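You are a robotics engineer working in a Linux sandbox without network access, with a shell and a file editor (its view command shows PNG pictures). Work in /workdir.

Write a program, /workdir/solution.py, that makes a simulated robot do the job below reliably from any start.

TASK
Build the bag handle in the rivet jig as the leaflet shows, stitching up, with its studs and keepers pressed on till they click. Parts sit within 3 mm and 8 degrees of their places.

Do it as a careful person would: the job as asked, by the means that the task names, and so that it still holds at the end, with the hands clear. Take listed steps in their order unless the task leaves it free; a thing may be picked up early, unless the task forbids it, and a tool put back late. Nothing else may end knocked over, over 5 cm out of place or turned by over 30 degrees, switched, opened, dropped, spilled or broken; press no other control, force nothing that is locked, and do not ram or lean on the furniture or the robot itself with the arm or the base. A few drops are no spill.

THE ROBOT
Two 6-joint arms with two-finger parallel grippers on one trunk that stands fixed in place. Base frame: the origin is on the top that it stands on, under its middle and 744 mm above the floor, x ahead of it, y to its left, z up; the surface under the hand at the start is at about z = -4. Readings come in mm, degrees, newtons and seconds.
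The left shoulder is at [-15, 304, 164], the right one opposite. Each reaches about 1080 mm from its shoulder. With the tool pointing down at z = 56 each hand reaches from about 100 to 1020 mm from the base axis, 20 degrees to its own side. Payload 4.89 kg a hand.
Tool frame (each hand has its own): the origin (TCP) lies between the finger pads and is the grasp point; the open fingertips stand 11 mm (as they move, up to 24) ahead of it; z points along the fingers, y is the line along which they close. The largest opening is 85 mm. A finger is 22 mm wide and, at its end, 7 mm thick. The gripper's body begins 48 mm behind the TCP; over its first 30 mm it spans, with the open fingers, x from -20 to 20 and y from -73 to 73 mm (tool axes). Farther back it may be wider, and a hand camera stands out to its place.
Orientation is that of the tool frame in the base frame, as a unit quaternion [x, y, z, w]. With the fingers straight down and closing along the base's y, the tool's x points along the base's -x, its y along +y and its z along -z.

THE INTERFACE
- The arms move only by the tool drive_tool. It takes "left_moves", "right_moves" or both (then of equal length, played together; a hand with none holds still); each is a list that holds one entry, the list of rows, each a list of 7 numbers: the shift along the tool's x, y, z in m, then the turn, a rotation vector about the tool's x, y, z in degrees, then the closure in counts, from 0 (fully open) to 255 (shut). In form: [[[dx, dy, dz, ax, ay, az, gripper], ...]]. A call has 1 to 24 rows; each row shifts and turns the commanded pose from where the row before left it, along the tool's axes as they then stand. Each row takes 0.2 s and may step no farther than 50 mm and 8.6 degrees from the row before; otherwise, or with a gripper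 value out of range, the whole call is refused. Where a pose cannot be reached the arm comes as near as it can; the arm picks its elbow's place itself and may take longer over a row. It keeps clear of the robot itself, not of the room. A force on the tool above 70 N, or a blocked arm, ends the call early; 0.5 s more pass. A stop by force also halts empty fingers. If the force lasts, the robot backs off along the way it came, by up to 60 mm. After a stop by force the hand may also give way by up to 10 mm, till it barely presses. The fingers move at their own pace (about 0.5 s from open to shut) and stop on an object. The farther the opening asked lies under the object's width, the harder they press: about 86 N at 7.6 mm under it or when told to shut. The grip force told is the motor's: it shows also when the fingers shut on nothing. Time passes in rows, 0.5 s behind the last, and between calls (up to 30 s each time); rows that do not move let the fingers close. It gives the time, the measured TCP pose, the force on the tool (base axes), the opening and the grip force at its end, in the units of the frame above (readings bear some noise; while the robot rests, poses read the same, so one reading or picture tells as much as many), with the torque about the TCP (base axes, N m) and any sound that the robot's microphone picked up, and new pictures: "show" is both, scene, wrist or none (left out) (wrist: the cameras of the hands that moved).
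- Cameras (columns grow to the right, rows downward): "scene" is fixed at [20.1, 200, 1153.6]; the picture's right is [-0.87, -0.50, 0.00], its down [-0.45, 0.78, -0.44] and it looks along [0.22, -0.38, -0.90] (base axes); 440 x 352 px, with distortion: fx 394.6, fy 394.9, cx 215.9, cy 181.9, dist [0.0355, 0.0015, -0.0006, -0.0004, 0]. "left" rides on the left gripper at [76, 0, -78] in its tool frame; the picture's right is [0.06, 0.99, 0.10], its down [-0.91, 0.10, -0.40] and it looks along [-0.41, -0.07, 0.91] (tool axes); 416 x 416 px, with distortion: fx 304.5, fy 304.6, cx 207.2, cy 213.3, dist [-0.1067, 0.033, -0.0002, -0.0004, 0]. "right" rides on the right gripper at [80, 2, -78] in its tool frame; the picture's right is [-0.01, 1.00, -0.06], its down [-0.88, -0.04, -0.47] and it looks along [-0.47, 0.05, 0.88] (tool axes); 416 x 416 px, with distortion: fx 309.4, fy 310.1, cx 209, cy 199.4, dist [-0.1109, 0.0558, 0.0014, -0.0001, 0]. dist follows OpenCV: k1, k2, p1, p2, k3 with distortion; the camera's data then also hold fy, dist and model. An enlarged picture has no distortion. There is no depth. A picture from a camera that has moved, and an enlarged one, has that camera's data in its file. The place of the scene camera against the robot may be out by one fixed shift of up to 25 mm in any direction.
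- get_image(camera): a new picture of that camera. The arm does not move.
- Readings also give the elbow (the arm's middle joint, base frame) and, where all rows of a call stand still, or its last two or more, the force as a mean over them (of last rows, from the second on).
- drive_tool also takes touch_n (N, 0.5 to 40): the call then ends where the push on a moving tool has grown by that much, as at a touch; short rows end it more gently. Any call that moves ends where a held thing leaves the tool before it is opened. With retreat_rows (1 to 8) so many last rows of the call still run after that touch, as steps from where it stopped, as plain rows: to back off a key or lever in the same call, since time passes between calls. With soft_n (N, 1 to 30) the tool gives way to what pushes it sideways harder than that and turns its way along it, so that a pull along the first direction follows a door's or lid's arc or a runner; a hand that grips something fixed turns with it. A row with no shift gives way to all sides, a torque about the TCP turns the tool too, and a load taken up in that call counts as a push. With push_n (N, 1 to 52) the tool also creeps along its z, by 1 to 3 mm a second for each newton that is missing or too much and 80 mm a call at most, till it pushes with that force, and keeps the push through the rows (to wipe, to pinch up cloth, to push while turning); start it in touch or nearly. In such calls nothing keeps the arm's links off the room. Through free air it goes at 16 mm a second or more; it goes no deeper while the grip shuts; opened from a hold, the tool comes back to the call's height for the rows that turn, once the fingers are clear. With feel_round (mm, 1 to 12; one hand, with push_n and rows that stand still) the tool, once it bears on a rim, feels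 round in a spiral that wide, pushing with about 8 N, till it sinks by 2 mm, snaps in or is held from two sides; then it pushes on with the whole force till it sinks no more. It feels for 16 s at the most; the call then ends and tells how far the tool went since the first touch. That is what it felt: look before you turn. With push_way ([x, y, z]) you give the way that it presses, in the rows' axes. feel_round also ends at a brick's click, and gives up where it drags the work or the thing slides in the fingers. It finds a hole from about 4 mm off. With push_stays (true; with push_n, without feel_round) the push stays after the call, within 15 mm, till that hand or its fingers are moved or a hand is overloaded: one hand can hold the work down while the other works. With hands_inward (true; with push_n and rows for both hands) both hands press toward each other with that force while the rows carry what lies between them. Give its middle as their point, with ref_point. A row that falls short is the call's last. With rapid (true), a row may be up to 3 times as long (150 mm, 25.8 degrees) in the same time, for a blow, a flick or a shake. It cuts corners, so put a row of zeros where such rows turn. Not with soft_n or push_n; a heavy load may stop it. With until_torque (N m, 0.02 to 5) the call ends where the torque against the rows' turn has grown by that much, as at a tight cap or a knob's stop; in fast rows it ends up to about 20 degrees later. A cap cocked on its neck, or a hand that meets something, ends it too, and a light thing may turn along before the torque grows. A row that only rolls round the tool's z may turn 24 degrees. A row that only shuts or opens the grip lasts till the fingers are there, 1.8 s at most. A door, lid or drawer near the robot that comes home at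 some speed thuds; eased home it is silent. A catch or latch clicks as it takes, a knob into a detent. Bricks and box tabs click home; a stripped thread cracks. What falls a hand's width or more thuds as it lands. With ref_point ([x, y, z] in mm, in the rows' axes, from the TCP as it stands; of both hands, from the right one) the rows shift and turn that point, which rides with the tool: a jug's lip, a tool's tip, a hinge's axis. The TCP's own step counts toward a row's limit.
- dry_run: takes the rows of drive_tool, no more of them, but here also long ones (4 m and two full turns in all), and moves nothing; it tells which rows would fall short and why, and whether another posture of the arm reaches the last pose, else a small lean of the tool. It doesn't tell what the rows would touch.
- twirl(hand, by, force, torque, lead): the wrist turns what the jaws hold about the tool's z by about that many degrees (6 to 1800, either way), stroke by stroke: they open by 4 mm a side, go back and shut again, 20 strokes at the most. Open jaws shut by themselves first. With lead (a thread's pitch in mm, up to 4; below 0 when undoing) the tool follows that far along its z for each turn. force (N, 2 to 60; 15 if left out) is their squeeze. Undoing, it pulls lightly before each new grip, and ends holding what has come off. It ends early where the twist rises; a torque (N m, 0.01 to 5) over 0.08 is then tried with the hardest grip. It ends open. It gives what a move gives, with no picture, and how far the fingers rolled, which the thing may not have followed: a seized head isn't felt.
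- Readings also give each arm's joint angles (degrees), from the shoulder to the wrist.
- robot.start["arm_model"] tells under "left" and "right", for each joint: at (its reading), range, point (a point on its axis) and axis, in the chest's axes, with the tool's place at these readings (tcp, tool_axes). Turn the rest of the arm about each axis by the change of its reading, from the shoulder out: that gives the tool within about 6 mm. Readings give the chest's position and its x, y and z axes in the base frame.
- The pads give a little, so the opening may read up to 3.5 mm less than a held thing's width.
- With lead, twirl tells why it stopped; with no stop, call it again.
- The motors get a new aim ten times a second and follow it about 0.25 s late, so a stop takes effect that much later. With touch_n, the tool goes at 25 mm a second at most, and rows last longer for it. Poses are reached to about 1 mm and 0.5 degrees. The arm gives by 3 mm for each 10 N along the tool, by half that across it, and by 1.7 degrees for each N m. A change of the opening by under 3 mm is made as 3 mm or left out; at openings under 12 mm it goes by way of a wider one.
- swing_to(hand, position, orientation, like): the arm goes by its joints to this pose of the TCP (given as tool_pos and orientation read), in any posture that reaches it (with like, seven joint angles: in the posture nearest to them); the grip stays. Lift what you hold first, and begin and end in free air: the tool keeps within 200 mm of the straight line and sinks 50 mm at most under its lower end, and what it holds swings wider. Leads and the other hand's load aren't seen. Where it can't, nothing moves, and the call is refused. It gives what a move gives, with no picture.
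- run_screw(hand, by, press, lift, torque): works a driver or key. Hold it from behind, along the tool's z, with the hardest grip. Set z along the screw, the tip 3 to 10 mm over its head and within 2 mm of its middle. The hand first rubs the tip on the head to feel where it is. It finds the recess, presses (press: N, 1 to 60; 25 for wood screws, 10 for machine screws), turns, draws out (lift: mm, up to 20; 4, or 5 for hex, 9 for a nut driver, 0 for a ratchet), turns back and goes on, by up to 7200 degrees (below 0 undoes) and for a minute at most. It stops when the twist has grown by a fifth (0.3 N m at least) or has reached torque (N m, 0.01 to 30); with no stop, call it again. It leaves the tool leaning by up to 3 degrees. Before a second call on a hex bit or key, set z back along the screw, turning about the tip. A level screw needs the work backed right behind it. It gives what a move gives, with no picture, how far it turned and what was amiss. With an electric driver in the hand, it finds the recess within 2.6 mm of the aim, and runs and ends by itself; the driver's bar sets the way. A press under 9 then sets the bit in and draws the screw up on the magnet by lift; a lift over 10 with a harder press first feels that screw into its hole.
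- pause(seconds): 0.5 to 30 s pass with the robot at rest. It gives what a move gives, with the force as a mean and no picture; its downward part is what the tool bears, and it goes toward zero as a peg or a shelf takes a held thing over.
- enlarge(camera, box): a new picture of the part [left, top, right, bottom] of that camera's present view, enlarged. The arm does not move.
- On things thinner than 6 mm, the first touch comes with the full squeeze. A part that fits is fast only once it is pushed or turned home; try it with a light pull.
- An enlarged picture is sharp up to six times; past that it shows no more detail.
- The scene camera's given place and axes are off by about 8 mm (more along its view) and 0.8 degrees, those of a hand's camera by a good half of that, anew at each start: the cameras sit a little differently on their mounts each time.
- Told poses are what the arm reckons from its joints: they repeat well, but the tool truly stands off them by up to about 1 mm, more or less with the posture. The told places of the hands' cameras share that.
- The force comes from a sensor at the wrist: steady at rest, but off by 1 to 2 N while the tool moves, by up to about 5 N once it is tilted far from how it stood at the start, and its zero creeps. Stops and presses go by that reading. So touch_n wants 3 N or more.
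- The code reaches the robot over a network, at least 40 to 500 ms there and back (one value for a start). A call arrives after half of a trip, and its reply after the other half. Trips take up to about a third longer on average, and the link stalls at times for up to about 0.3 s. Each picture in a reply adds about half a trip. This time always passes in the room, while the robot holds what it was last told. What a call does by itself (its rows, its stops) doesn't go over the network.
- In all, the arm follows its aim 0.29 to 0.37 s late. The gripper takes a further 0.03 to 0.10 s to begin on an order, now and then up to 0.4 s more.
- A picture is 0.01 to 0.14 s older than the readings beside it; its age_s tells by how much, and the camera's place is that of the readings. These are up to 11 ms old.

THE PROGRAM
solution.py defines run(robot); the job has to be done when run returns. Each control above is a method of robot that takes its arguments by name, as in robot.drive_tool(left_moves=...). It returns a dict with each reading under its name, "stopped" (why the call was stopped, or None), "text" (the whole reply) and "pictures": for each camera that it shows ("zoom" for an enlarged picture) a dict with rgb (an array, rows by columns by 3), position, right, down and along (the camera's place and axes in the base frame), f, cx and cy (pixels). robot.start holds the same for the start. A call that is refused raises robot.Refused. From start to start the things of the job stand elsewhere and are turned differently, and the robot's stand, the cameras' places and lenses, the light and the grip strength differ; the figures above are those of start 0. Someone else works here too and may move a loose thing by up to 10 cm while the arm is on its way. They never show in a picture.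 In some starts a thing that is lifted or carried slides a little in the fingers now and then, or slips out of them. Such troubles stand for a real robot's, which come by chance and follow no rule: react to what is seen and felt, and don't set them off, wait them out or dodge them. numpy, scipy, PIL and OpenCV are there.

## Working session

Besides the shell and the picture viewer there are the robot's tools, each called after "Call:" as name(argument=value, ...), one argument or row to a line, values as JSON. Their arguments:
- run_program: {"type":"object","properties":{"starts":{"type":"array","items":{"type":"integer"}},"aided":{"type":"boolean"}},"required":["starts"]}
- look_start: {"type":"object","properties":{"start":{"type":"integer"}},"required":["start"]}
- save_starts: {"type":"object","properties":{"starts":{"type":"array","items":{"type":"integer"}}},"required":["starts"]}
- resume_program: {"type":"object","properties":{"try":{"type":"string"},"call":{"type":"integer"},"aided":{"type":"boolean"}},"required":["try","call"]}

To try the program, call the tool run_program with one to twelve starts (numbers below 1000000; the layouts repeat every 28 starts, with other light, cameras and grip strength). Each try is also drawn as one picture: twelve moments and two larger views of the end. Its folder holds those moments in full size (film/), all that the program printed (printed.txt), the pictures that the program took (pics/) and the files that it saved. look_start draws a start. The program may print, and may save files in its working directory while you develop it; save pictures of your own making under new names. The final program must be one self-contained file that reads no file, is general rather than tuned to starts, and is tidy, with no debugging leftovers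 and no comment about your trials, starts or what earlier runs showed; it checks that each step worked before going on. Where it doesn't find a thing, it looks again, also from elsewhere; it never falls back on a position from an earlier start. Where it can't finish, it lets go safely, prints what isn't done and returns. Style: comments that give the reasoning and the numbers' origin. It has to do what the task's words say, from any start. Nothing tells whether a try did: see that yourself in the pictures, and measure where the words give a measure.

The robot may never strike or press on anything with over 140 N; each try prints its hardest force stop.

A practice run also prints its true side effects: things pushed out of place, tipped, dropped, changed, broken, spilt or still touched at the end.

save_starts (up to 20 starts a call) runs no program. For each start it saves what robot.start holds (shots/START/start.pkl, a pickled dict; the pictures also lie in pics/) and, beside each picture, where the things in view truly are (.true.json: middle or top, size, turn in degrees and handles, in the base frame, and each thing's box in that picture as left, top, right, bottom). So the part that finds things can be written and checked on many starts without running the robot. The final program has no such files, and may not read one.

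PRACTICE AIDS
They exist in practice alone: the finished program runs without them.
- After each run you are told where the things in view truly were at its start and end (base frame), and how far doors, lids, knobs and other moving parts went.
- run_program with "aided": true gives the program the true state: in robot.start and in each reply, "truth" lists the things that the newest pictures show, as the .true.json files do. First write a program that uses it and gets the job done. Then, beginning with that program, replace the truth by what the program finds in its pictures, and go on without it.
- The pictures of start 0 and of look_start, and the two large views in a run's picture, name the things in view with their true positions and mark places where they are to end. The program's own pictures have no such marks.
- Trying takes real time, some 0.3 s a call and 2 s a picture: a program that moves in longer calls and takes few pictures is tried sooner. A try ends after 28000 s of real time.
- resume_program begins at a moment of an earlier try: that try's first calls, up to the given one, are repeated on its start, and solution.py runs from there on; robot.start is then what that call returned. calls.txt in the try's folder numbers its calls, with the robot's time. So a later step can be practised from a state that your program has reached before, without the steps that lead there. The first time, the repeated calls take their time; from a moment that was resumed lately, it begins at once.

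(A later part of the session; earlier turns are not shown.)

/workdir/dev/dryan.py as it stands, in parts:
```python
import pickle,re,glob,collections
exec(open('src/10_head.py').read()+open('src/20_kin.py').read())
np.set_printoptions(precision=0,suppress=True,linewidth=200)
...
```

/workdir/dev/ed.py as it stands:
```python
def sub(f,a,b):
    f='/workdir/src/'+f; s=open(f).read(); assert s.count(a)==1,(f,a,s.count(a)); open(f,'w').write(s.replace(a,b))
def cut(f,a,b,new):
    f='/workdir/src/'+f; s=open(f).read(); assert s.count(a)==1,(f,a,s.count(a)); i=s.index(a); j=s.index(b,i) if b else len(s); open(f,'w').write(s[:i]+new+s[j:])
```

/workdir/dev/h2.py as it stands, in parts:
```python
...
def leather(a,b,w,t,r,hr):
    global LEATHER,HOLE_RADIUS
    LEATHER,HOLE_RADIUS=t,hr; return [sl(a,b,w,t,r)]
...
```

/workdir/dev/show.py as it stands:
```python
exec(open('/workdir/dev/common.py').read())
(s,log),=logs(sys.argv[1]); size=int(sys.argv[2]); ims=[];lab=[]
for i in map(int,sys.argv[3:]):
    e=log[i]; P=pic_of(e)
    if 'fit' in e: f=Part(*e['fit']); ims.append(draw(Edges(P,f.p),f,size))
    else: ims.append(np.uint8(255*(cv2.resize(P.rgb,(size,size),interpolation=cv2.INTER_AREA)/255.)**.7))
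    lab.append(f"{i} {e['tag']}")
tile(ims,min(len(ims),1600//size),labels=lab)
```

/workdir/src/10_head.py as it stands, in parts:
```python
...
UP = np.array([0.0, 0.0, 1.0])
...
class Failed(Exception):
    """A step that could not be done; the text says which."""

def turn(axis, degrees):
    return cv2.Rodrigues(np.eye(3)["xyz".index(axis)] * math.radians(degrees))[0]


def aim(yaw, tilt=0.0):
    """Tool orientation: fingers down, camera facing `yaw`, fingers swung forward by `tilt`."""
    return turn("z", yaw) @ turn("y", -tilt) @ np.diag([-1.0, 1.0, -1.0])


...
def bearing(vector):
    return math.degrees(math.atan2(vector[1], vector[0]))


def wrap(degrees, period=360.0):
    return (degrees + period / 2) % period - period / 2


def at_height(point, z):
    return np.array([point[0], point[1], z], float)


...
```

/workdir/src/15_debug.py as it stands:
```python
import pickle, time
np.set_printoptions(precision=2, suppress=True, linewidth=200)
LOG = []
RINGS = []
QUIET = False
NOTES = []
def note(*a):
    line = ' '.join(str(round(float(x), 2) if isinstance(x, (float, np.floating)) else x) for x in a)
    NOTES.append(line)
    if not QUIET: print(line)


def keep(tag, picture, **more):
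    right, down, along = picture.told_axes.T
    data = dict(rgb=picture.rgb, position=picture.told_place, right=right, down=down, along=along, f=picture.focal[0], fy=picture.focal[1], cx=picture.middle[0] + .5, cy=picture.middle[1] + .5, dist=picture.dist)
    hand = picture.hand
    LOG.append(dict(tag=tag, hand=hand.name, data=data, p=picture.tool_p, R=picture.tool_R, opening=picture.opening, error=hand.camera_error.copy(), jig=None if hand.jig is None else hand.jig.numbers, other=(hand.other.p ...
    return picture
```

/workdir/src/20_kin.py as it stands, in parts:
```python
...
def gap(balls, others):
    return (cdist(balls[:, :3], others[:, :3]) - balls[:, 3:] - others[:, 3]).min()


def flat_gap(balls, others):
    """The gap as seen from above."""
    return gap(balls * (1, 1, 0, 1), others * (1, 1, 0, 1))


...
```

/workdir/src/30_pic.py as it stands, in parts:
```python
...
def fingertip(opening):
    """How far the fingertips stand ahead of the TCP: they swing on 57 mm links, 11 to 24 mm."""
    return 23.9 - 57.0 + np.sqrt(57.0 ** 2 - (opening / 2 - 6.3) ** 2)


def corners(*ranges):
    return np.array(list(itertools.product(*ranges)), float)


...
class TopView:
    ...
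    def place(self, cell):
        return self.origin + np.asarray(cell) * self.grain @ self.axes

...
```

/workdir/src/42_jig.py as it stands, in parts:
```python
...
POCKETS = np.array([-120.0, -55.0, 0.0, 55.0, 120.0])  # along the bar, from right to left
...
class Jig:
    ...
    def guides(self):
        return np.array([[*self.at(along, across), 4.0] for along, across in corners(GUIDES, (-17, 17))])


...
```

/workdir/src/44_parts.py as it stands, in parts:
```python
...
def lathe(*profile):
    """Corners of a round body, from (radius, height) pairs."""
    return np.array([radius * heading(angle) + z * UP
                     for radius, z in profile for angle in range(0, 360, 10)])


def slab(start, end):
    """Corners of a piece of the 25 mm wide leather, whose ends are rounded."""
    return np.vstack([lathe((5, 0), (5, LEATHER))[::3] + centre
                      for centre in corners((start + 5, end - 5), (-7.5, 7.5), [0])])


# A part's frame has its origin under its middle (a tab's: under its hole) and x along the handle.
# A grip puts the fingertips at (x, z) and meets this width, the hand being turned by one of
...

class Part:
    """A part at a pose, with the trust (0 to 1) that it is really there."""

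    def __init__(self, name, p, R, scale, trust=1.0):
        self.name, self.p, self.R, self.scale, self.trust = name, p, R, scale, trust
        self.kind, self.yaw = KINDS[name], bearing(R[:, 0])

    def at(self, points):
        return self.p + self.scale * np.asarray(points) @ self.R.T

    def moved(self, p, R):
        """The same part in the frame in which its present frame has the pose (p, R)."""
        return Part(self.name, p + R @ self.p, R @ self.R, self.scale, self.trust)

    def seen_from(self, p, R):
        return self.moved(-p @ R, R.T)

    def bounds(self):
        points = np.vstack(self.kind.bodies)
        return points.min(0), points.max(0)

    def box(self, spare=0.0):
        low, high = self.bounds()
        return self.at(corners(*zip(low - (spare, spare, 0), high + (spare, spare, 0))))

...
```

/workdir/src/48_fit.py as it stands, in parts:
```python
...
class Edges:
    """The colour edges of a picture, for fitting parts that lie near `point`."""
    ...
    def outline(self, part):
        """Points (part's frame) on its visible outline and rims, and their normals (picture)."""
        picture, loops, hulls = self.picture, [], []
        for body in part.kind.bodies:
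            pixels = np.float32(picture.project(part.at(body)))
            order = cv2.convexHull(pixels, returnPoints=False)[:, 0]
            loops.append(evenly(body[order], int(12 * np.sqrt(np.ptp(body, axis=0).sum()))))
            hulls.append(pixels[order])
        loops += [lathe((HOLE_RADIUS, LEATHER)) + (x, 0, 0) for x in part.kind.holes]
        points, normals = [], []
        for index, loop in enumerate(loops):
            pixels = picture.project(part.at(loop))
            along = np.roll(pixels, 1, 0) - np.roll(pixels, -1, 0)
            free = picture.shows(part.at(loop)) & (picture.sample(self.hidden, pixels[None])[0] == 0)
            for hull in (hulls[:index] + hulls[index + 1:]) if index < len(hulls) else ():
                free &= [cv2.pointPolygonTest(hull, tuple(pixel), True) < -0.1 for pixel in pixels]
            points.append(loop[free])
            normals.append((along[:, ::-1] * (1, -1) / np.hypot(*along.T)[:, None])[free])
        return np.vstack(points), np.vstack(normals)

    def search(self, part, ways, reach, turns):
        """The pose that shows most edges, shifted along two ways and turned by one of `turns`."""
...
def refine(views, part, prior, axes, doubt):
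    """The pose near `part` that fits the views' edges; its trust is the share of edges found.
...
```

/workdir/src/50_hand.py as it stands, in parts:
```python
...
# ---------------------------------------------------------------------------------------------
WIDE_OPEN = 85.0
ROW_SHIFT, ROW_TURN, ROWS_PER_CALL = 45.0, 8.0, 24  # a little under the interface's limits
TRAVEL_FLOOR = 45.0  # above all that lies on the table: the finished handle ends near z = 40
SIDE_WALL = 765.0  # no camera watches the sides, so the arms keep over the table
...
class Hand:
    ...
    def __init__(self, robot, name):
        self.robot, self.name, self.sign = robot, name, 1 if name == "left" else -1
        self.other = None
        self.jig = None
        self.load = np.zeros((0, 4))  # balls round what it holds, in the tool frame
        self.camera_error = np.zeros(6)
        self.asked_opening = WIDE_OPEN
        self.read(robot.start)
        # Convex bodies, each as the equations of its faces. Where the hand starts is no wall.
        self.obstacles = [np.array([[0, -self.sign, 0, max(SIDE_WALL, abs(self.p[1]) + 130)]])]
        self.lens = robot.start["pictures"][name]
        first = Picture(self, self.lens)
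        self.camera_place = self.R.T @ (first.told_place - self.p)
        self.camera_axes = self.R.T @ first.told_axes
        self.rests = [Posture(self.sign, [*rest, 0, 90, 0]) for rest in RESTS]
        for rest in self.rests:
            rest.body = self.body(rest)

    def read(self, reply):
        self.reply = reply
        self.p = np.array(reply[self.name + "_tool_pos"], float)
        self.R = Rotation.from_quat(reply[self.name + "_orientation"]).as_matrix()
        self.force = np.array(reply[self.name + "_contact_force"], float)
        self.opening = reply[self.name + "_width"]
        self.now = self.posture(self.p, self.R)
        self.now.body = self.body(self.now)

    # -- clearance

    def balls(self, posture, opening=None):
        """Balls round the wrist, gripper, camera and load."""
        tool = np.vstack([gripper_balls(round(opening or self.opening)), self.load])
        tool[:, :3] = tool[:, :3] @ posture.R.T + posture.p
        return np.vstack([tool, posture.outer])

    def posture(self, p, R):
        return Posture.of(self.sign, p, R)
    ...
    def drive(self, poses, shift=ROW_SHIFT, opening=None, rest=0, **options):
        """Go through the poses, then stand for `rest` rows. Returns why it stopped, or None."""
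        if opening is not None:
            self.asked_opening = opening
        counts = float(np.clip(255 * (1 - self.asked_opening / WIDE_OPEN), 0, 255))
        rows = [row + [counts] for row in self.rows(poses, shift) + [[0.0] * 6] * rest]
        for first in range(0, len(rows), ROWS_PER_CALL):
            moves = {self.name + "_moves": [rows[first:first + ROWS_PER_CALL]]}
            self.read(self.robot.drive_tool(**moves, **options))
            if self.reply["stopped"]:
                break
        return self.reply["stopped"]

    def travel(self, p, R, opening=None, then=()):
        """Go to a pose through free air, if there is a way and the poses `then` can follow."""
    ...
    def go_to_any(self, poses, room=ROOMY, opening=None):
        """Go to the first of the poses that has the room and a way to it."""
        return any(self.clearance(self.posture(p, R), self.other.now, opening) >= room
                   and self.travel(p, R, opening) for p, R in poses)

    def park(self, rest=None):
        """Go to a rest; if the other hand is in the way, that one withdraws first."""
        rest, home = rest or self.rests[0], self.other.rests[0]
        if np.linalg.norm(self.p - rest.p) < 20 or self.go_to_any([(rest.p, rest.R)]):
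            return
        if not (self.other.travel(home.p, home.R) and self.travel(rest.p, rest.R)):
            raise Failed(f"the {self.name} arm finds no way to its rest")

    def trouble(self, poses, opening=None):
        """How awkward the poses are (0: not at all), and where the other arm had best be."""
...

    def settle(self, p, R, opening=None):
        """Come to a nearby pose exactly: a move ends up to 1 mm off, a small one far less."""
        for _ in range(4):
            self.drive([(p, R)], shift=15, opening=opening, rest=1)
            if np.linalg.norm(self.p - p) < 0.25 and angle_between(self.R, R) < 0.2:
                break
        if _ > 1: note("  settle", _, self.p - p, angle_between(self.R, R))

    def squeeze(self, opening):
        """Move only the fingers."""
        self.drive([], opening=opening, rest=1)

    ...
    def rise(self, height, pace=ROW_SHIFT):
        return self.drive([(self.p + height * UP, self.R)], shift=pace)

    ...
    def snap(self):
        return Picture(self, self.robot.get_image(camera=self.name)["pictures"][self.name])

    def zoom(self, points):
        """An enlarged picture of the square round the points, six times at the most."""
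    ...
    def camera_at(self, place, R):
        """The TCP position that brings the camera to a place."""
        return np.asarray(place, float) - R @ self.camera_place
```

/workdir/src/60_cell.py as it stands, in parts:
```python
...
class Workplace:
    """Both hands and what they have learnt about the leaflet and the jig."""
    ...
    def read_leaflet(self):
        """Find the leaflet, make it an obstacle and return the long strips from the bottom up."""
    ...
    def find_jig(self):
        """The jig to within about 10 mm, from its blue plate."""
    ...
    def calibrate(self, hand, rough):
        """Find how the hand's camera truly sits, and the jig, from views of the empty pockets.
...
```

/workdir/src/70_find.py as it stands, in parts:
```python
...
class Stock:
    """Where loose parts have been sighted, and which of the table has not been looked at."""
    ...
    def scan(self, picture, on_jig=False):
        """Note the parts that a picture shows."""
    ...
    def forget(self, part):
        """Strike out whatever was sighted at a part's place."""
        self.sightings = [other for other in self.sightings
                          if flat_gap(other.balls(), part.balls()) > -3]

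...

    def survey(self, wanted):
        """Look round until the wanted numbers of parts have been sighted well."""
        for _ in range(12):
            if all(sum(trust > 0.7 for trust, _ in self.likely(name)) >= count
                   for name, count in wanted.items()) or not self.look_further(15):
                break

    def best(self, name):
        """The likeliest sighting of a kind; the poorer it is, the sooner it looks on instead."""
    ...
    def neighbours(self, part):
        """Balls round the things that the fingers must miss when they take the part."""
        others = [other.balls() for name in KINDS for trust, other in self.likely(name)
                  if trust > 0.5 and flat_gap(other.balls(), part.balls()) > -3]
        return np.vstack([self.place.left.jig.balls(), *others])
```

View /workdir/out/a.png

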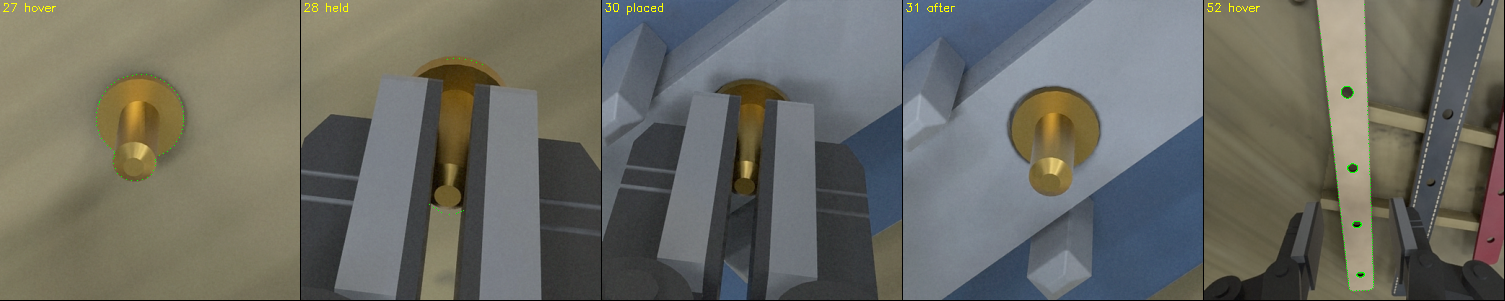

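```bash
cd /workdir && python3 - <<'E'
import json,glob,collections
c=collections.Counter()
for f in glob.glob('/workdir/shots/*/pics/000_*.true.json'):
    for x in json.load(open(f))['things']: c[(x['name'],x['tilt'])]+=1
print(c)
exec(open('/workdir/dev/ed.py').read())
cut('44_parts.py','# A part\'s frame has','class Part:','''def leather(start, end, holes, grips):
    rims = [lathe((HOLE_RADIUS, LEATHER)) + (x, 0, 0) for x in holes]
    return Kind([slab(start, end)], rims,
                [Grip(x, -1, 0, 25, (0, 180), abs(x) / 5) for x in grips], len(holes), False)


# A part's frame has its origin under its middle (a tab's: under its hole) and x along the handle.
# A grip puts the fingertips at (x, z), with the part `shown` mm toward the camera in the pads. It
# meets this width, the hand being turned by one of `yaws`; `bother` ranks it.
Grip = collections.namedtuple("Grip", "x z shown width yaws bother")
# A kind's convex pieces, the further edges that show from above, and its number of holes.
Kind = collections.namedtuple("Kind", "bodies rims grips holes round")
LEATHER, HOLE_RADIUS = 3.5, 3.7
ANY_YAW = range(0, 360, 20)
LONG_STRIP = leather(-145, 145, POCKETS, (0, 57, -57, 87, -87))
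DOME = [(7.5 * x, 6.2 + 6.3 * y) for x, y, _ in map(heading, range(0, 90, 12))]
KINDS = {
    "post": Kind([lathe((6.4, 0), (6.5, 2.2)), lathe((2.9, 2.2), (2.9, 16.9), (1.5, 19))],
                 [lathe((1.5, 19))[::2]], [Grip(0, 10, 4, 5.8, ANY_YAW, 0)], 0, True),
    "stud": Kind([lathe((7.5, 0), *DOME)], [], [Grip(0, 2, 0, 15, ANY_YAW, 0)], 0, True),
    "keeper": Kind([np.vstack([corners((-5.6, 5.6), (-15.6, 15.6), (9, 11.2)),
                               corners((-5, 5), (-15, 15), [11.8])]),
                    corners((-5.6, 5.6), (-15.6, -13), (0, 9)),
                    corners((-5.6, 5.6), (13, 15.6), (0, 9))], [],
                   [Grip(0, 3, 0, 31.2, (0, 180), 0), Grip(0, 5, 0, 11.2, (90, 270), 45)], 0, False),
    "tab": leather(-22, 36, [0], [-9]),
    "core": leather(-90, 90, POCKETS[1:4], (0, 57, -57)),
    "beige": LONG_STRIP,
    "black": LONG_STRIP,
}


''')
sub('48_fit.py','loops += [lathe((HOLE_RADIUS, LEATHER)) + (x, 0, 0) for x in part.kind.holes]\n        points','loops += part.kind.rims\n        points')
import re
for f in ('70_find.py','80_take.py'):
    s=open('src/'+f).read(); s=re.sub(r'len\((\w+)\.kind\.holes\)',r'\1.kind.holes',s); open('src/'+f,'w').write(s)
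sub('10_head.py','''def turn(axis''','''class Mishap(Exception):
    """Something that went wrong with one part, so that its step has to begin again."""


def turn(axis''')
cut('50_hand.py','    def settle(','    def squeeze','')
sub('50_hand.py','TRAVEL_FLOOR = 45.0  # above all that lies on the table: the finished handle ends near z = 40','TRAVEL_FLOOR = 58.0  # above all that lies on the table: the finished handle ends below z = 52')
sub('50_hand.py','''        self.load = np.zeros((0, 4))  # balls round what it holds, in the tool frame
''','''        self.hold(None)
''')
sub('50_hand.py','''    # -- clearance
''','''    def hold(self, part):
        """Note what the fingers hold, as a part in the tool frame."""
        self.held, self.load = part, part.balls() if part else np.zeros((0, 4))

    # -- clearance
''')
sub('50_hand.py','''            if self.reply["stopped"]:
                break
''','''            odd(self)
            if self.held and self.opening < self.asked_opening + PINCH / 2:
                name = self.held.name
                self.hold(None)
                raise Mishap(f"the {name} is not in the fingers")
            if self.reply["stopped"]:
                break
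''')
sub('50_hand.py','''WIDE_OPEN = 85.0
''','''WIDE_OPEN = 85.0
PINCH = 3.0  # asking for this much less than a part's width grips it with about 20 N
''')
E
cat >> src/15_debug.py <<'E'
def odd(hand):
    lines = [l for l in hand.reply["text"].split("\n") if not l.startswith(("t:", "left_", "right_", "chest ", "left joints", "right joints"))]
    if lines: note("   >>", round(hand.reply["t"], 1), " | ".join(lines)[:260], [k for k in hand.reply if not k.startswith(("left", "right", "chest")) and k not in ("t", "text", "stopped", "pictures")])


E
cat > src/80_take.py <<'E'
# ---------------------------------------------------------------------------------------------
# Picking up
# ---------------------------------------------------------------------------------------------
Grasp = collections.namedtuple("Grasp", "hand grip yaw tilt")
APPROACH = 55.0  # the hand waits this far back from a grasp while it looks at the part
FINGER_ROOM = 12.0  # the fingers come down this much wider than the part


def grasp_pose(part, grasp):
    """The tool pose that brings the lowest bit of the pads to the grip's place on the part."""
    R = aim(grasp.yaw + (0 if part.kind.round else part.yaw), grasp.tilt)
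    aside = np.clip(grasp.grip.shown + grasp.tilt / 4, -7.5, 7.5)  # tilted pads hold by a corner
    tips = (part.at((grasp.grip.x, 0, grasp.grip.z)) - aside * R[:, 0]
            + (11 * abs(R[2, 0]) + aside * R[2, 0]) * UP)
    return tips - fingertip(grasp.grip.width * part.scale) * R[:, 2], R


def finger_balls(p, R, opening):
    half = opening / 2 + 4
    tips = corners((-8, -3, 3, 8), (-half, half), [fingertip(opening) - 4])
    return np.c_[tips @ R.T + p, np.full(len(tips), 4)]


def grasps(hands, part, neighbours):
    """Yields ways to take the part, the easiest first, each with where the other arm should be."""
    found = []
    per_degree = 3 if part.kind.holes > 1 else 1  # a strip could pivot in a corner grip
    for lean in range(0, 41, 8):
        for hand, grip, tilt in itertools.product(hands, part.kind.grips, {lean, -lean}):
            opening = grip.width * part.scale + FINGER_ROOM
            for yaw in grip.yaws:
                grasp = Grasp(hand, grip, yaw, tilt)
                p, R = grasp_pose(part, grasp)
                cost, rest = hand.trouble([(p, R), (p - APPROACH * R[:, 2], R)], opening)
                if cost < np.inf:
                    crowding = max(5 - flat_gap(finger_balls(p, R, opening), neighbours), 0)
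                    found.append((cost + per_degree * lean + grip.bother + 6 * crowding, grasp, rest))
        found.sort(key=lambda option: option[0])
        while found and (lean == 40 or found[0][0] < per_degree * (lean + 8)):
            yield found.pop(0)[1:]


def inspect(hand, part, rough):
    """The part as a close-up shows it, lying flat within some millimetres of where expected."""
    view = Edges(keep("hover", hand.zoom(part.box(10)), part=(part.name, part.p, part.R, part.scale)), part.p)
    strip = part.kind.holes > 1
    turns = [0] if part.kind.round else np.arange(-3, 3.1) if strip else range(-15, 16, 3)
    found = view.search(part, part.R.T[:2], (45, 6) if strip and rough else (9, 9),
                        [turn("z", angle) for angle in turns])
    height = 3 if part.kind.holes else 0.3
    found = refine([view], found, found, part.R, (9, 9, height, 0.05, 0.05, 0.05 if part.kind.round else 9))
    LOG[-1]["fit"] = (found.name, found.p, found.R, found.scale, found.trust)
    note("inspect", len(LOG) - 1, part.name, found.p, found.p - part.p, wrap(found.yaw - part.yaw), "trust", found.trust)
    return found


def look_in_hand(hand):
    """Update the held part's pose from a picture: it may have slid or pivoted in the pads."""
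    part = hand.held.moved(hand.p, hand.R)
    view = Edges(keep("held", hand.zoom(part.box(5)), part=(part.name, part.p, part.R, part.scale)), part.p)
    found = refine([view], part, part, hand.R, (1, 1, 0.5, 0.3, 1.5, 0.05 if part.kind.round else 0.5))
    LOG[-1]["fit"] = (found.name, found.p, found.R, found.scale, found.trust)
    found = found.seen_from(hand.p, hand.R)
    note("held", len(LOG) - 1, found.p, found.p - hand.held.p, Rotation.from_matrix(found.R @ hand.held.R.T).as_rotvec(degrees=True), "trust", found.trust, "w", hand.opening)
    hand.hold(found)


class Picker:
    def __init__(self, place, stock):
        self.place, self.stock = place, stock

    def hover(self, part):
        """Bring a hand over the part, ready to take it. Returns the grasp, or None."""
        ways = grasps(self.place.hands, part, self.stock.neighbours(part))
        for grasp, rest in itertools.islice(ways, 60):
            p, R = grasp_pose(part, grasp)
            grasp.hand.other.park(rest)
            opening = max(grasp.grip.width * part.scale + FINGER_ROOM, 34)
            if grasp.hand.travel(p - APPROACH * R[:, 2], R, opening, then=[(p, R)]):
                note("hover", part.name, part.p, grasp.hand.name, grasp.grip.x, grasp.grip.width, grasp[2:], "t", grasp.hand.reply["t"])
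                self.hand = grasp.hand
                return grasp
        return None

    def grip(self, part, grasp):
        """Close on the part and lift it."""
        hand, width = grasp.hand, grasp.grip.width * part.scale
        p, R = grasp_pose(part, grasp)
        hand.drive([(p - 18 * R[:, 2], R)], shift=15, opening=width + FINGER_ROOM, rest=1)
        if hand.drive([(p, R)], shift=5, touch_n=8):
            note("  bumped", hand.p - p, hand.force)
            hand.drive([(p - APPROACH * R[:, 2], R)], shift=20)
            raise Mishap(f"something lies in the way of the {part.name}")
        hand.squeeze(width - PINCH)
        held = part.seen_from(hand.p, hand.R)
        note("  grip", hand.p - p, "w", hand.opening - width, hand.reply[hand.name + "_grip_force"], hand.force, held.p)
        held.p[1] = 0  # closing centres it
        hand.hold(held)
        hand.rise(8, pace=4)
        hand.drive([(p + 12 * UP - APPROACH * R[:, 2], R)], shift=20)

    def take(self, name):
        """Pick up a part of this kind. Returns the hand."""
        for _ in range(12):
            part = self.stock.best(name)
            self.stock.sightings.remove(part)
            grasp = self.hover(part)
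            if grasp is None:
                continue
            seen = inspect(grasp.hand, part, True)
            if seen.trust < 0.55:
                self.stock.look_at(grasp.hand, part.p)
                continue
            self.stock.forget(seen)
            self.grip(seen, grasp)
            return grasp.hand
        raise Failed(f"no {name} could be picked up")


E
python3 - <<'E'
exec(open('/workdir/dev/ed.py').read())
sub('70_find.py','''    def survey(self''','''    def look_at(self, hand, point):
        """Look anew at all that lies round a point."""
        ahead = bearing(-hand.R[:, 0])
        turns = [aim(ahead + more, tilt) for tilt in (-15, 0) for more in (0, 40, -40, 90, -90, 180)]
        if hand.go_to_any(((hand.camera_at(point - 340 * R @ hand.camera_axes[:, 2], R), R)
                           for R in turns), opening=WIDE_OPEN):
            self.scan(keep("again", hand.snap()))

    def survey(self''')
E
cat > src/90_build.py <<'E'
# ---------------------------------------------------------------------------------------------
# Building
# ---------------------------------------------------------------------------------------------
KIT = {"post": 5, "beige": 1, "black": 1, "core": 1, "tab": 2, "stud": 5, "keeper": 2}
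# Where a part ends on the jig, from how far above that it is let down, and its possible turns.
Seat = collections.namedtuple("Seat", "name along up lead yaws")


def seats(bottom, top):
    return ([Seat("post", x, -2, 7, ANY_YAW) for x in POCKETS]
            + [Seat(bottom, 0, 0, 22, (0, 180)), Seat("core", 0, LEATHER, 18, (0, 180)),
               Seat("tab", POCKETS[0], LEATHER, 18, [180]), Seat("tab", POCKETS[4], LEATHER, 18, [0]),
               Seat(top, 0, 2 * LEATHER, 15, (0, 180))]
            + [Seat("stud", x, 3 * LEATHER, 11, ANY_YAW) for x in POCKETS]
            + [Seat("keeper", x, 3 * LEATHER - 9, 13, (0, 180)) for x in (-87.5, 87.5)])


def seated(jig, seat, yaw):
    """The part as it is to sit."""
    return Part(seat.name, jig.at(seat.along, 0, seat.up), turn("z", jig.yaw + yaw), jig.scale)


def pose_for(hand, goal):
    """The tool pose that brings the held part to the goal."""
    R = goal.R @ hand.held.R.T
    return goal.p - R @ hand.held.p, R


def carry(hand, seat):
    options = []
    over = (34 - seat.up) * UP
    for yaw in seat.yaws:
        goal = seated(hand.jig, seat, yaw)
        p, R = pose_for(hand, goal)
        cost, rest = hand.trouble([(p, R), (p + over, R)])
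        cost += 6 * max(2 - gap(finger_balls(p, R, hand.opening + 8), hand.jig.guides() + (0, 0, 5, 0)), 0)
        options.append((cost, goal, rest, p, R))
    for cost, goal, rest, p, R in sorted(options, key=lambda option: option[0]):
        if cost < np.inf:
            hand.other.park(rest)
            if hand.travel(p + over, R, then=[(p, R)]):
                return goal
    raise Failed("no way to the jig")


E
cat > dev/main_x3.py <<'E'
def put(h, seat, goal):
    look_in_hand(h)
    p, R = pose_for(h, goal)
    h.drive([(p + seat.lead * UP, R)], shift=15, rest=1); f0 = h.force
    st = h.drive([(p - 1.0 * UP, R)], shift=1.5, touch_n=5)
    note('PLACE', seat.name, h.p - p, h.force - f0, bool(st))
    if seat.name == 'post' or (h.p - p)[2] > 5:
        h.drive([], rest=1, push_n=8, feel_round=2)
        note('  felt', h.p - p, h.force - f0)
    if seat.name == 'keeper':
        h.drive([], rest=5, push_n=12)
        note('  pushed', h.p - p, h.force - f0)
    h.hold(None)
    h.squeeze(h.opening + 8)
    h.rise(20, 7)
    if seat.name in ('stud', 'keeper'):
        R2 = aim(bearing(-R[:, 0])); top = goal.at((0, 0, goal.bounds()[1][2])) + 23.9 * UP
        h.drive([(top + 12 * UP, R2)])
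        h.squeeze(0); h.drive([(top - 2 * UP, R2)], shift=1.5, touch_n=3)
        note('  top', h.p - top, h.force - f0)
        for force in (20, 35, 50):
            h.drive([], rest=5, push_n=force)
            note('  press', force, h.p - top, h.force - f0)
        h.rise(25, 10)
    h.drive([(p + 50 * UP, R)], opening=45)
    note("after"); inspect(h, goal, False)


def run(robot):
    global QUIET
    QUIET = True
    W = Workplace(robot)
    try:
        order = W.read_leaflet(); rough = W.find_jig()
        for h in W.hands:
            W.calibrate(h, rough); rough = h.jig
        S = Stock(W); S.survey(KIT); K = Picker(W, S)
        for seat in seats(*order):
            for attempt in range(4):
                try:
                    h = K.take(seat.name)
                    look_in_hand(h)
                    put(h, seat, carry(h, seat))
                    break
                except Mishap as m:
                    h = K.hand
                    note("MISHAP", m, h.p, h.reply['t']); print("MISHAP", m, h.p, h.reply['t'])
                    spot = at_height(h.p, W.table)
                    h.rise(30); h.squeeze(85); keep("mishap", h.snap())
                    S.look_at(h, spot)
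    except Failed as e:
        print("FAILED", e)
    finally:
        pickle.dump(LOG, open('log.pkl', 'wb')); open('notes.txt', 'w').write('\n'.join(NOTES) + '\n')
E
dev/mk.sh dev/main_x3.py
```

```text
Counter({('silver dome stud', 0): 525, ('brass rivet post', 0): 426, ('brown ring tab', 0): 276, ('brass keeper', 0): 264, ('beige lining strip', 0): 144, ('stitched black top strip', 0): 144, ('red core strip', 0): 141, ('leaflet', 0): 96, ('tab rest', 0): 27, ('leather rest', 0): 21, ('brown ring tab', 1): 3})
```

Call:
run_program(
  starts=[1],
)

```text
start 1: the program ran to its end; ended at 765 s after 498 calls; force stops 0; side effects: none; picture: runs/018_start1/film.png
truly, at the start (base frame, mm): stitched black top strip middle [231.0, 293.0, 12.0], turned -159.0 degrees; red core strip middle [209.0, 345.0, 12.0], turned -162.0 degrees; beige lining strip middle [249.0, 229.0, 12.0], turned 13.0 degrees; brown ring tab middle [311.0, -393.0, 12.0], turned -64.0 degrees; brown ring tab middle [367.0, -355.0, 12.0], turned -63.0 degrees; brass rivet post middle [385.0, -91.0, 2.0], turned -113.0 degrees; brass rivet post middle [414.0, -452.0, 2.0], turned -13.0 degrees; brass rivet post middle [279.0, -551.0, 2.0], turned 115.0 degrees; brass rivet post middle [613.0, -335.0, 2.0], turned -150.0 degrees; brass keeper middle [335.0, 115.0, -2.0], turned 4.0 degrees; brass keeper middle [557.0, -408.0, -2.0], turned 5.0 degrees; silver dome stud middle [359.0, -152.0, -1.0], turned -131.0 degrees; silver dome stud middle [422.0, -230.0, -1.0], turned 172.0 degrees; silver dome stud middle [541.0, -309.0, -1.0], turned 142.0 degrees; silver dome stud middle [463.0, -111.0, -1.0], turned 56.0 degrees; silver dome stud middle [495.0, -289.0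, -1.0], turned -72.0 degrees
truly, at the end (base frame, mm): stitched black top strip middle [282.0, -66.0, 17.0], turned 102.0 degrees; beige lining strip middle [282.0, -66.0, 24.0], turned -78.0 degrees; brown ring tab middle [252.0, 78.0, 21.0], turned 102.0 degrees; brown ring tab middle [313.0, -212.0, 21.0], turned -78.0 degrees; brass keeper middle [301.0, -156.0, 23.0], turned -78.0 degrees; brass keeper middle [263.0, 24.0, 23.0], turned 102.0 degrees; silver dome stud middle [282.0, -66.0, 33.0], turned 177.0 degrees; silver dome stud middle [257.0, 57.0, 33.0], turned 76.0 degrees; silver dome stud middle [270.0, -9.0, 33.0], turned -31.0 degrees; leather rest middle [229.0, 289.0, 1.0], turned -72.0 degrees; leaflet middle [619.0, 17.0, 129.0], turned -87.0 degrees; tab rest middle [338.0, -367.0, 1.0], turned -63.0 degrees
MISHAP the tab is not in the fingers [ 296.9 -365.5   42.5] 436.1
```

```bash
cd /workdir && sed -n '/^hover post/,$p' runs/018_start1/notes.txt | cut -c1-230 | awk 'NR<=32 || /keeper/ {print; k=(/keeper/)?1:0; next} k {print}' | head -90; grep -B8 -A6 MISHAP runs/018_start1/notes.txt | cut -c1-230; grep -m1 -A14 "PLACE stud" runs/018_start1/notes.txt | cut -c1-230
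```

```text
hover post [ 231.36 -321.76   -6.57] left 0 5.8 (300, 0) t 175.1
inspect 29 post [ 230.36 -320.73   -6.58] [-1.    1.04 -0.02] 0.0 trust 0.96
  grip [-0.56 -0.01  0.07] w -0.1 77.9 [-0.4 -0.6  1.3] [ 3.67  0.51 34.39]
held 30 [ 3.4   0.45 34.39] [-0.27  0.45 -0.  ] [-0.07 -0.68  0.  ] trust 0.98 w 6.0
held 31 [ 3.39  0.37 34.31] [-0.01 -0.08 -0.08] [-0.03  0.35 -0.  ] trust 0.9 w 6.0
PLACE post [-0.14 -0.13  0.79] [-0.9  0.8  5.1] False
   >> 192.8 the left tool went since the first touch: [-0.7, 1.4, 0.0] | stopped in row 1 (left hand): it sank and bears again, or is held from two sides; the commanded pose is now the measured one ['the left tool went since the f
  felt [-0.74  1.47  0.79] [ 0.2 -0.1  0.6]
after
inspect 32 post [ 307.61 -190.25   12.59] [ 0.02  0.11 -0.04] -0.0 trust 0.7
hover post [ 613.09 -334.36   -6.57] right 0 5.8 (0, 0) t 203.6
inspect 33 post [ 612.65 -334.95   -6.6 ] [-0.44 -0.58 -0.03] -0.0 trust 0.98
  grip [ 0.25  0.35 -0.72] w -0.1 78.5 [0.1 0.1 0.4] [ 4.25 -0.4  33.6 ]
held 34 [ 4.49 -0.11 33.59] [ 0.25 -0.11 -0.  ] [-0.02 -0.44 -0.  ] trust 0.96 w 6.0
held 35 [ 4.51 -0.42 33.58] [ 0.01 -0.32 -0.02] [-0.06 -0.31 -0.  ] trust 0.92 w 6.0
   >> 224.3 stopped in row 6 (right hand): the force on the tool changed by as much as was asked; the commanded pose now lies on the row's line, as far along as the tool got ['stopped in row 6 (right hand)']
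PLACE post [ 0.24 -0.06  1.33] [0.  0.4 0.4] True
   >> 229.6 the right tool went since the first touch: [-0.3, -1.7, 0.1] | stopped in row 1 (right hand): it sank and bears again, or is held from two sides; the commanded pose is now the measured one ['the right tool went since t
  felt [-0.16 -1.76  1.43] [0.2 0.9 0.1]
after
inspect 36 post [ 293.43 -123.6    12.34] [ 0.18 -0.26 -0.02] -0.0 trust 0.79
hover post [ 412.11 -452.26   -6.57] right 0 5.8 (340, 0) t 237.6
inspect 37 post [ 413.05 -452.12   -6.61] [ 0.95  0.14 -0.05] 0.0 trust 0.96
  grip [-0.31 -0.31 -0.41] w -0.1 78.7 [0.3 0.5 0.7] [ 3.62  0.51 33.93]
held 38 [ 3.62  0.07 33.91] [ 0.    0.07 -0.02] [-0.09 -0.25  0.  ] trust 0.96 w 6.0
held 39 [ 3.96 -0.31 33.9 ] [ 0.33 -0.37 -0.01] [-0.07 -0.23 -0.  ] trust 0.9 w 6.0
   >> 252.4 stopped in row 6 (right hand): the force on the tool changed by as much as was asked; the commanded pose now lies on the row's line, as far along as the tool got ['stopped in row 6 (right hand)']
PLACE post [0.65 0.44 3.71] [-0.3  0.2  0.3] True
   >> 260.0 the right tool went since the first touch: [-0.2, -1.7, -2.6] | stopped in row 1 (right hand): it sank and bears again, or is held from two sides; the commanded pose is now the measured one ['the right tool went since 
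  felt [ 0.25 -1.36  1.01] [ 0.3  0.5 -0.2]
after
inspect 40 post [282.2  -66.75  12.34] [ 0.61 -0.03 -0.02] 0.0 trust 0.89
hover keeper [335.77 114.56  -6.57] right 0 31.2 (180, 0) t 689.3
inspect 92 keeper [334.01 114.09  -6.28] [-1.76 -0.48  0.28] -1.73 trust 0.95
  grip [0.19 0.01 0.03] w 0.8 30.6 [ 0.3 -0.4  0.5] [ 0.19  0.05 26.18]
held 93 [-0.32  0.06 26.38] [-0.5   0.06  0.19] [ 0.02  0.52 -0.12] trust 0.54 w 33.6
held 94 [-0.21 -0.07 26.56] [ 0.1  -0.12  0.18] [-0.02 -0.04  0.07] trust 0.56 w 33.6
   >> 705.4 stopped in row 9 (right hand): the force on the tool changed by as much as was asked; the commanded pose now lies on the row's line, as far along as the tool got ['stopped in row 9 (right hand)']
PLACE keeper [ 0.92 -0.15  3.21] [0.6 0.1 1.1] True
  pushed [ 0.92 -0.45  3.01] [-0.3  0.1 10.8]
   >> 715.0 stopped in row 10 (right hand): the force on the tool changed by as much as was asked; the commanded pose now lies on the row's line, as far along as the tool got ['stopped in row 10 (right hand)']
  top [-0.94 -0.1   0.86] [ 0.4 -0.1  1. ]
   >> 716.8 heard: snap ['heard']
  press 20 [-0.84  0.4  -0.54] [-4.3 -2.  17.8]
  press 35 [-0.74  0.4  -0.74] [-9.  -2.  33.8]
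  press 50 [-0.84  0.5  -0.94] [-10.4  -5.6  47.8]
after
inspect 95 keeper [ 301.25 -157.47   16.16] [ 1.1  -0.67  0.12] 0.54 trust 0.77
hover keeper [ 556.84 -407.86   -6.57] right 0 31.2 (180, 0) t 728.4
inspect 96 keeper [ 555.39 -407.89   -6.41] [-1.45 -0.03  0.16] 4.71 trust 0.95
  grip [ 0.71 -0.51 -0.14] w 0.8 30.1 [ 0.5 -0.1  0.6] [ 0.56  0.66 26.01]
held 97 [ 1.02 -0.17 26.44] [ 0.47 -0.17  0.43] [-0.    1.52  0.02] trust 0.9 w 33.6
held 98 [ 1.43 -0.38 26.9 ] [ 0.4  -0.21  0.47] [ 0.02  0.71 -0.04] trust 0.89 w 33.6
   >> 746.4 stopped in row 10 (right hand): the force on the tool changed by as much as was asked; the commanded pose now lies on the row's line, as far along as the tool got ['stopped in row 10 (right hand)']
PLACE keeper [0.94 0.24 2.53] [-0.8  0.2  1.1] True
   >> 748.2 heard: snap ['heard']
  pushed [ 1.14 -0.76  1.33] [-2.  -2.9  9.5]
   >> 756.3 stopped in row 10 (right hand): the force on the tool changed by as much as was asked; the commanded pose now lies on the row's line, as far along as the tool got ['stopped in row 10 (right hand)']
  top [ 0.37  0.53 -0.24] [-0.3 -0.2  0.5]
  press 20 [ 0.47  0.73 -1.04] [-2.2 -2.5 20.3]
  press 35 [ 0.47  0.83 -1.34] [-5.2 -5.7 36.5]
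  press 50 [ 0.47  0.93 -1.44] [-7.4 -8.7 49.7]
after
inspect 99 keeper [262.95  23.08  16.22] [-0.08 -0.29  0.19] 0.16 trust 0.73
held 59 [-10.26   0.01  22.97] [-0.31  0.34  0.28] [-0.02 -1.28  0.26] trust 0.9 w 26.5
   >> 423.6 stopped in row 13 (right hand): the force on the tool changed by as much as was asked; the commanded pose now lies on the row's line, as far along as the tool got ['stopped in row 13 (right hand)']
PLACE tab [0.37 0.4  0.6 ] [ 0.  -0.2  1.3] True
after
inspect 60 tab [ 307.38 -189.88   19.53] [0.34 0.38 1.4 ] 0.17 trust 0.78
hover tab [ 302.45 -376.56   10.43] right -9 25 (0, 0) t 430.0
inspect 61 tab [ 301.18 -374.17   10.  ] [-1.27  2.39 -0.43] -6.53 trust 0.84
  grip [0.24 0.05 2.46] w -2.58 0.4 [1.2 0.  1.9] [-9.29 -0.28 24.94]
MISHAP the tab is not in the fingers [ 296.9 -365.5   42.5] 436.1
hover tab [ 300.15 -374.37   10.43] right -9 25 (0, -8) t 444.3
inspect 64 tab [ 300.73 -374.48   10.14] [ 0.58 -0.12 -0.29] -6.25 trust 0.85
  grip [ 0.16  0.54 -0.48] w 0.22 20.8 [0.  0.3 0. ] [-11.77  -0.4   21.82]
held 65 [-12.07  -0.16  21.91] [-0.3  -0.16  0.09] [-0.05 -0.51  0.49] trust 0.87 w 26.5
held 66 [-12.14  -0.23  21.99] [-0.07 -0.07  0.08] [-0.02 -0.05  0.2 ] trust 0.78 w 26.5
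   >> 466.0 stopped in row 13 (right hand): the force on the tool changed by as much as was asked; the commanded pose now lies on the row's line, as far along as the tool got ['stopped in row 13 (right hand)']
PLACE stud [-0.27  0.03  3.67] [-0.6  0.1  1.2] True
   >> 533.2 stopped in row 9 (right hand): the force on the tool changed by as much as was asked; the commanded pose now lies on the row's line, as far along as the tool got ['stopped in row 9 (right hand)']
  top [0.06 0.06 2.2 ] [ 0.1 -0.1  1. ]
   >> 535.0 heard: snap ['heard']
  press 20 [1.36 0.96 0.  ] [-3.5 -0.7 19.8]
  press 35 [ 1.26  1.06 -0.1 ] [-6.4 -4.3 37.5]
  press 50 [ 1.26  0.96 -0.2 ] [-9.5 -5.2 48.9]
after
inspect 75 stud [ 307.79 -189.49   25.59] [0.75 0.77 0.09] -0.0 trust 0.82
hover stud [ 358.58 -151.47   -6.57] right 0 15 (20, 16) t 543.4
inspect 76 stud [ 357.51 -152.23   -6.7 ] [-1.07 -0.76 -0.14] 0.0 trust 0.74
  grip [-0.14 -0.33 -0.18] w -0.17 18.1 [0.  0.6 0.9] [ 4.82  0.27 27.64]
held 77 [ 5.16 -0.07 27.36] [ 0.34 -0.07 -0.28] [ 0.   -0.53 -0.  ] trust 0.95 w 15.6
held 78 [ 5.26  0.12 27.5 ] [0.1  0.2  0.13] [ 0.   -0.14 -0.  ] trust 0.8 w 15.6
   >> 556.0 stopped in row 6 (right hand): the force on the tool changed by as much as was asked; the commanded pose now lies on the row's line, as far along as the tool got ['stopped in row 6 (right hand)']
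```

View /workdir/runs/018_start1/film.png

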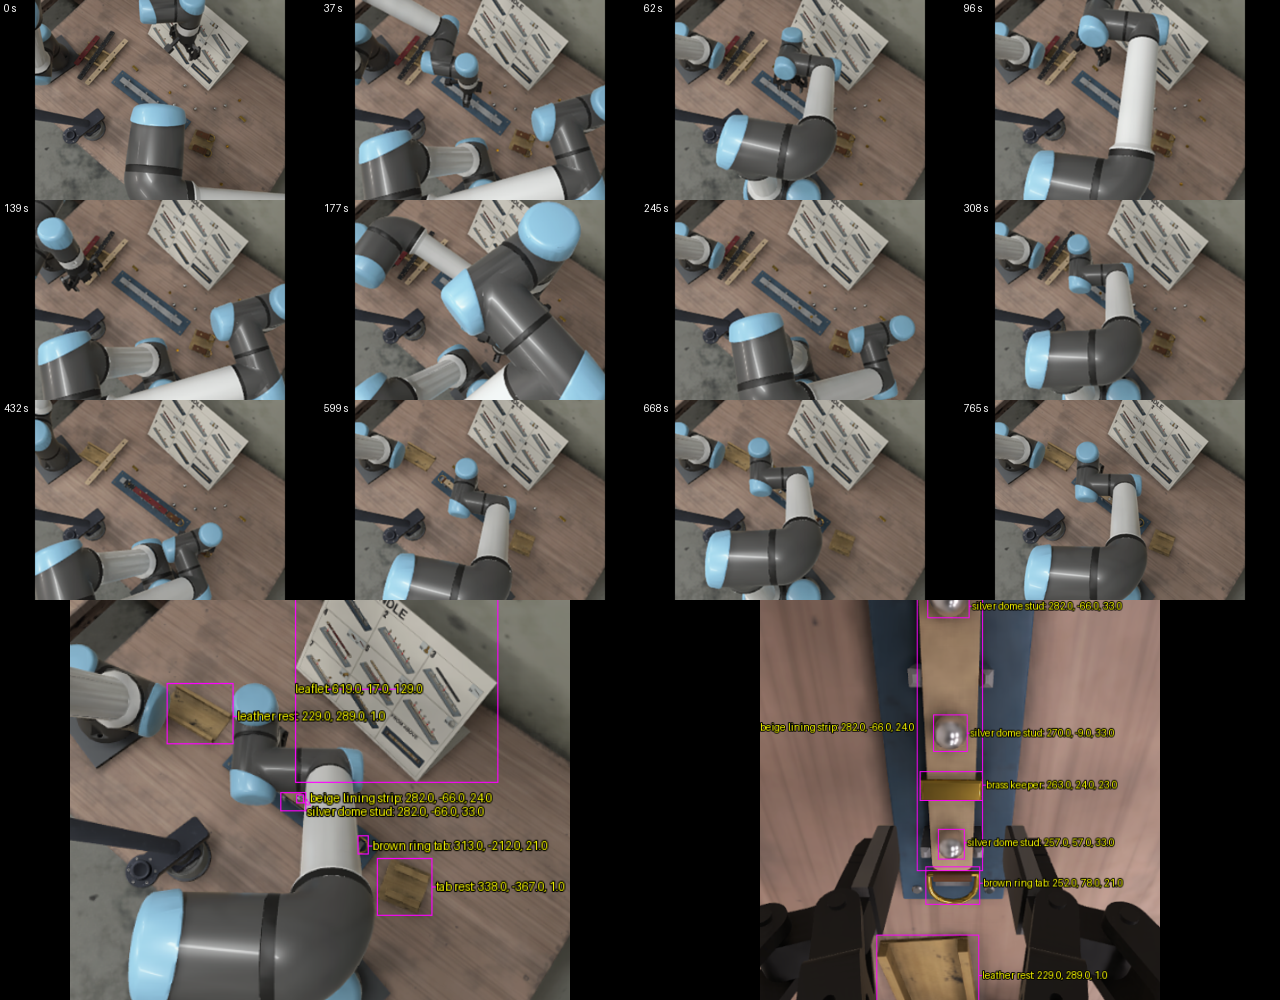

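```bash
cd /workdir && grep -E "^  grip" runs/018_start1/notes.txt | cut -c1-80; grep -E "^(shade|leaflet)" runs/018_start1/notes.txt; grep -E "PLACE|heard|  top|press 20" runs/018_start1/notes.txt | cut -c1-70 | tail -38; awk '$2>428 && $2<438' runs/018_start1/calls.txt; python3 dev/show.py 018_start1 520 1 61 62
```

```text
  grip [-0.56 -0.01  0.07] w -0.1 77.9 [-0.4 -0.6  1.3] [ 3.67  0.51 34.39]
  grip [ 0.25  0.35 -0.72] w -0.1 78.5 [0.1 0.1 0.4] [ 4.25 -0.4  33.6 ]
  grip [-0.31 -0.31 -0.41] w -0.1 78.7 [0.3 0.5 0.7] [ 3.62  0.51 33.93]
  grip [-0.29 -0.    0.38] w 0.3 77.1 [ 0.  -0.4  0.7] [ 3.94  0.13 34.69]
  grip [0.32 0.01 0.57] w 0.3 77.2 [0.3 0.2 0. ] [ 4.31  0.12 34.89]
  grip [ 0.09 -0.21 -0.03] w 0.22 23.0 [-1.3 -0.3  0.7] [59.88 -0.31 22.53]
  grip [-0.09 -0.08  0.33] w 0.22 23.3 [-0.4 -0.2  0.6] [ 0.07  0.12 22.77]
  grip [0.65 0.91 0.01] w 0.22 22.4 [0.1 0.2 0.7] [-9.92 -1.09 22.46]
  grip [0.24 0.05 2.46] w -2.58 0.4 [1.2 0.  1.9] [-9.29 -0.28 24.94]
  grip [ 0.16  0.54 -0.48] w 0.22 20.8 [0.  0.3 0. ] [-11.77  -0.4   21.82]
  grip [-0.23 -0.69  0.39] w 0.22 23.3 [-1.2  0.4  0.3] [-0.53  0.65 22.82]
  grip [-0.14  1.19 -0.01] w -0.17 16.3 [0.3 0.3 0.5] [-0.09 -1.29 25.97]
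  grip [-0.14 -0.33 -0.18] w -0.17 18.1 [0.  0.6 0.9] [ 4.82  0.27 27.64]
  grip [-0.61  0.53 -0.55] w -0.17 13.4 [0.3 0.4 1. ] [-0.47 -0.52 25.44]
  grip [0.13 0.52 0.5 ] w -0.17 12.6 [0.3 0.3 0.9] [ 0.02 -0.58 26.48]
  grip [ 0.13  0.53 -0.37] w -0.17 15.3 [ 0.4 -0.1  1.1] [ 0.37 -0.49 25.61]
  grip [0.19 0.01 0.03] w 0.8 30.6 [ 0.3 -0.4  0.5] [ 0.19  0.05 26.18]
  grip [ 0.71 -0.51 -0.14] w 0.8 30.1 [ 0.5 -0.1  0.6] [ 0.56  0.66 26.01]
shade {3: np.float32(0.7871207), 5: np.float32(0.51579666)}
leaflet [521.29  15.12   2.29 429.46] 0.97 ('black', 'beige')
PLACE post [-0.14 -0.13  0.79] [-0.9  0.8  5.1] False
PLACE post [ 0.24 -0.06  1.33] [0.  0.4 0.4] True
PLACE post [0.65 0.44 3.71] [-0.3  0.2  0.3] True
PLACE post [-0.23  0.2   1.07] [ 0.5 -0.7  3.3] False
PLACE post [-0.2  -0.14  0.74] [0.2 0.4 0.9] True
PLACE black [ 0.55 -0.08  0.61] [-1.1  0.2  3.1] False
PLACE core [-0.51 -0.08  0.62] [0.4 0.3 0.3] True
PLACE tab [0.37 0.4  0.6 ] [ 0.  -0.2  1.3] True
PLACE tab [0.31 0.   0.5 ] [-0.1  0.1  0.1] True
PLACE beige [ 0.1  -0.54  0.62] [ 0.9 -0.5  1. ] True
PLACE stud [-0.27  0.03  3.67] [-0.6  0.1  1.2] True
  top [0.06 0.06 2.2 ] [ 0.1 -0.1  1. ]
   >> 535.0 heard: snap ['heard']
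  press 20 [1.36 0.96 0.  ] [-3.5 -0.7 19.8]
PLACE stud [-0.25 -0.16  5.99] [-0.5 -0.1 -0.2] True
   >> 568.2 the right tool went since the first touch: [-0.7, 0.8, -0.
  top [0.45 0.14 0.7 ] [ 0.1 -1.3  0.4]
  press 20 [1.55 0.74 0.  ] [-1.  -0.9 18.6]
PLACE stud [ 0.4  -0.14  3.65] [-0.7 -0.2  1.5] True
  top [0.42 0.01 1.9 ] [-0.5 -0.6  1.2]
   >> 611.7 heard: snap ['heard']
  press 20 [0.82 0.41 0.2 ] [-1.5 -1.3 18.5]
   >> 638.1 heard: snap | stopped in row 8 (right hand): the force on 
PLACE stud [0.05 0.24 2.52] [-1.1 -1.5 -1.4] True
  top [0.68 0.59 0.7 ] [ 0.1 -0.6  0.2]
  press 20 [1.48 1.59 0.  ] [-2.1 -2.3 20.8]
PLACE stud [0.26 0.12 3.62] [-0.2  0.2  1.4] True
  top [0.07 0.37 2.  ] [0.4 0.2 1.2]
   >> 681.0 heard: snap ['heard']
  press 20 [0.57 0.87 0.  ] [-1.4 -1.9 20.3]
PLACE keeper [ 0.92 -0.15  3.21] [0.6 0.1 1.1] True
  top [-0.94 -0.1   0.86] [ 0.4 -0.1  1. ]
   >> 716.8 heard: snap ['heard']
  press 20 [-0.84  0.4  -0.54] [-4.3 -2.  17.8]
PLACE keeper [0.94 0.24 2.53] [-0.8  0.2  1.1] True
   >> 748.2 heard: snap ['heard']
  top [ 0.37  0.53 -0.24] [-0.3 -0.2  0.5]
  press 20 [ 0.47  0.73 -1.04] [-2.2 -2.5 20.3]
266 428.1 s dry_run
267 430.0 s drive_tool
268 430.2 s enlarge
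269 431.9 s drive_tool
270 433.5 s drive_tool
271 434.7 s drive_tool
272 436.1 s drive_tool
273 437.1 s drive_tool
```

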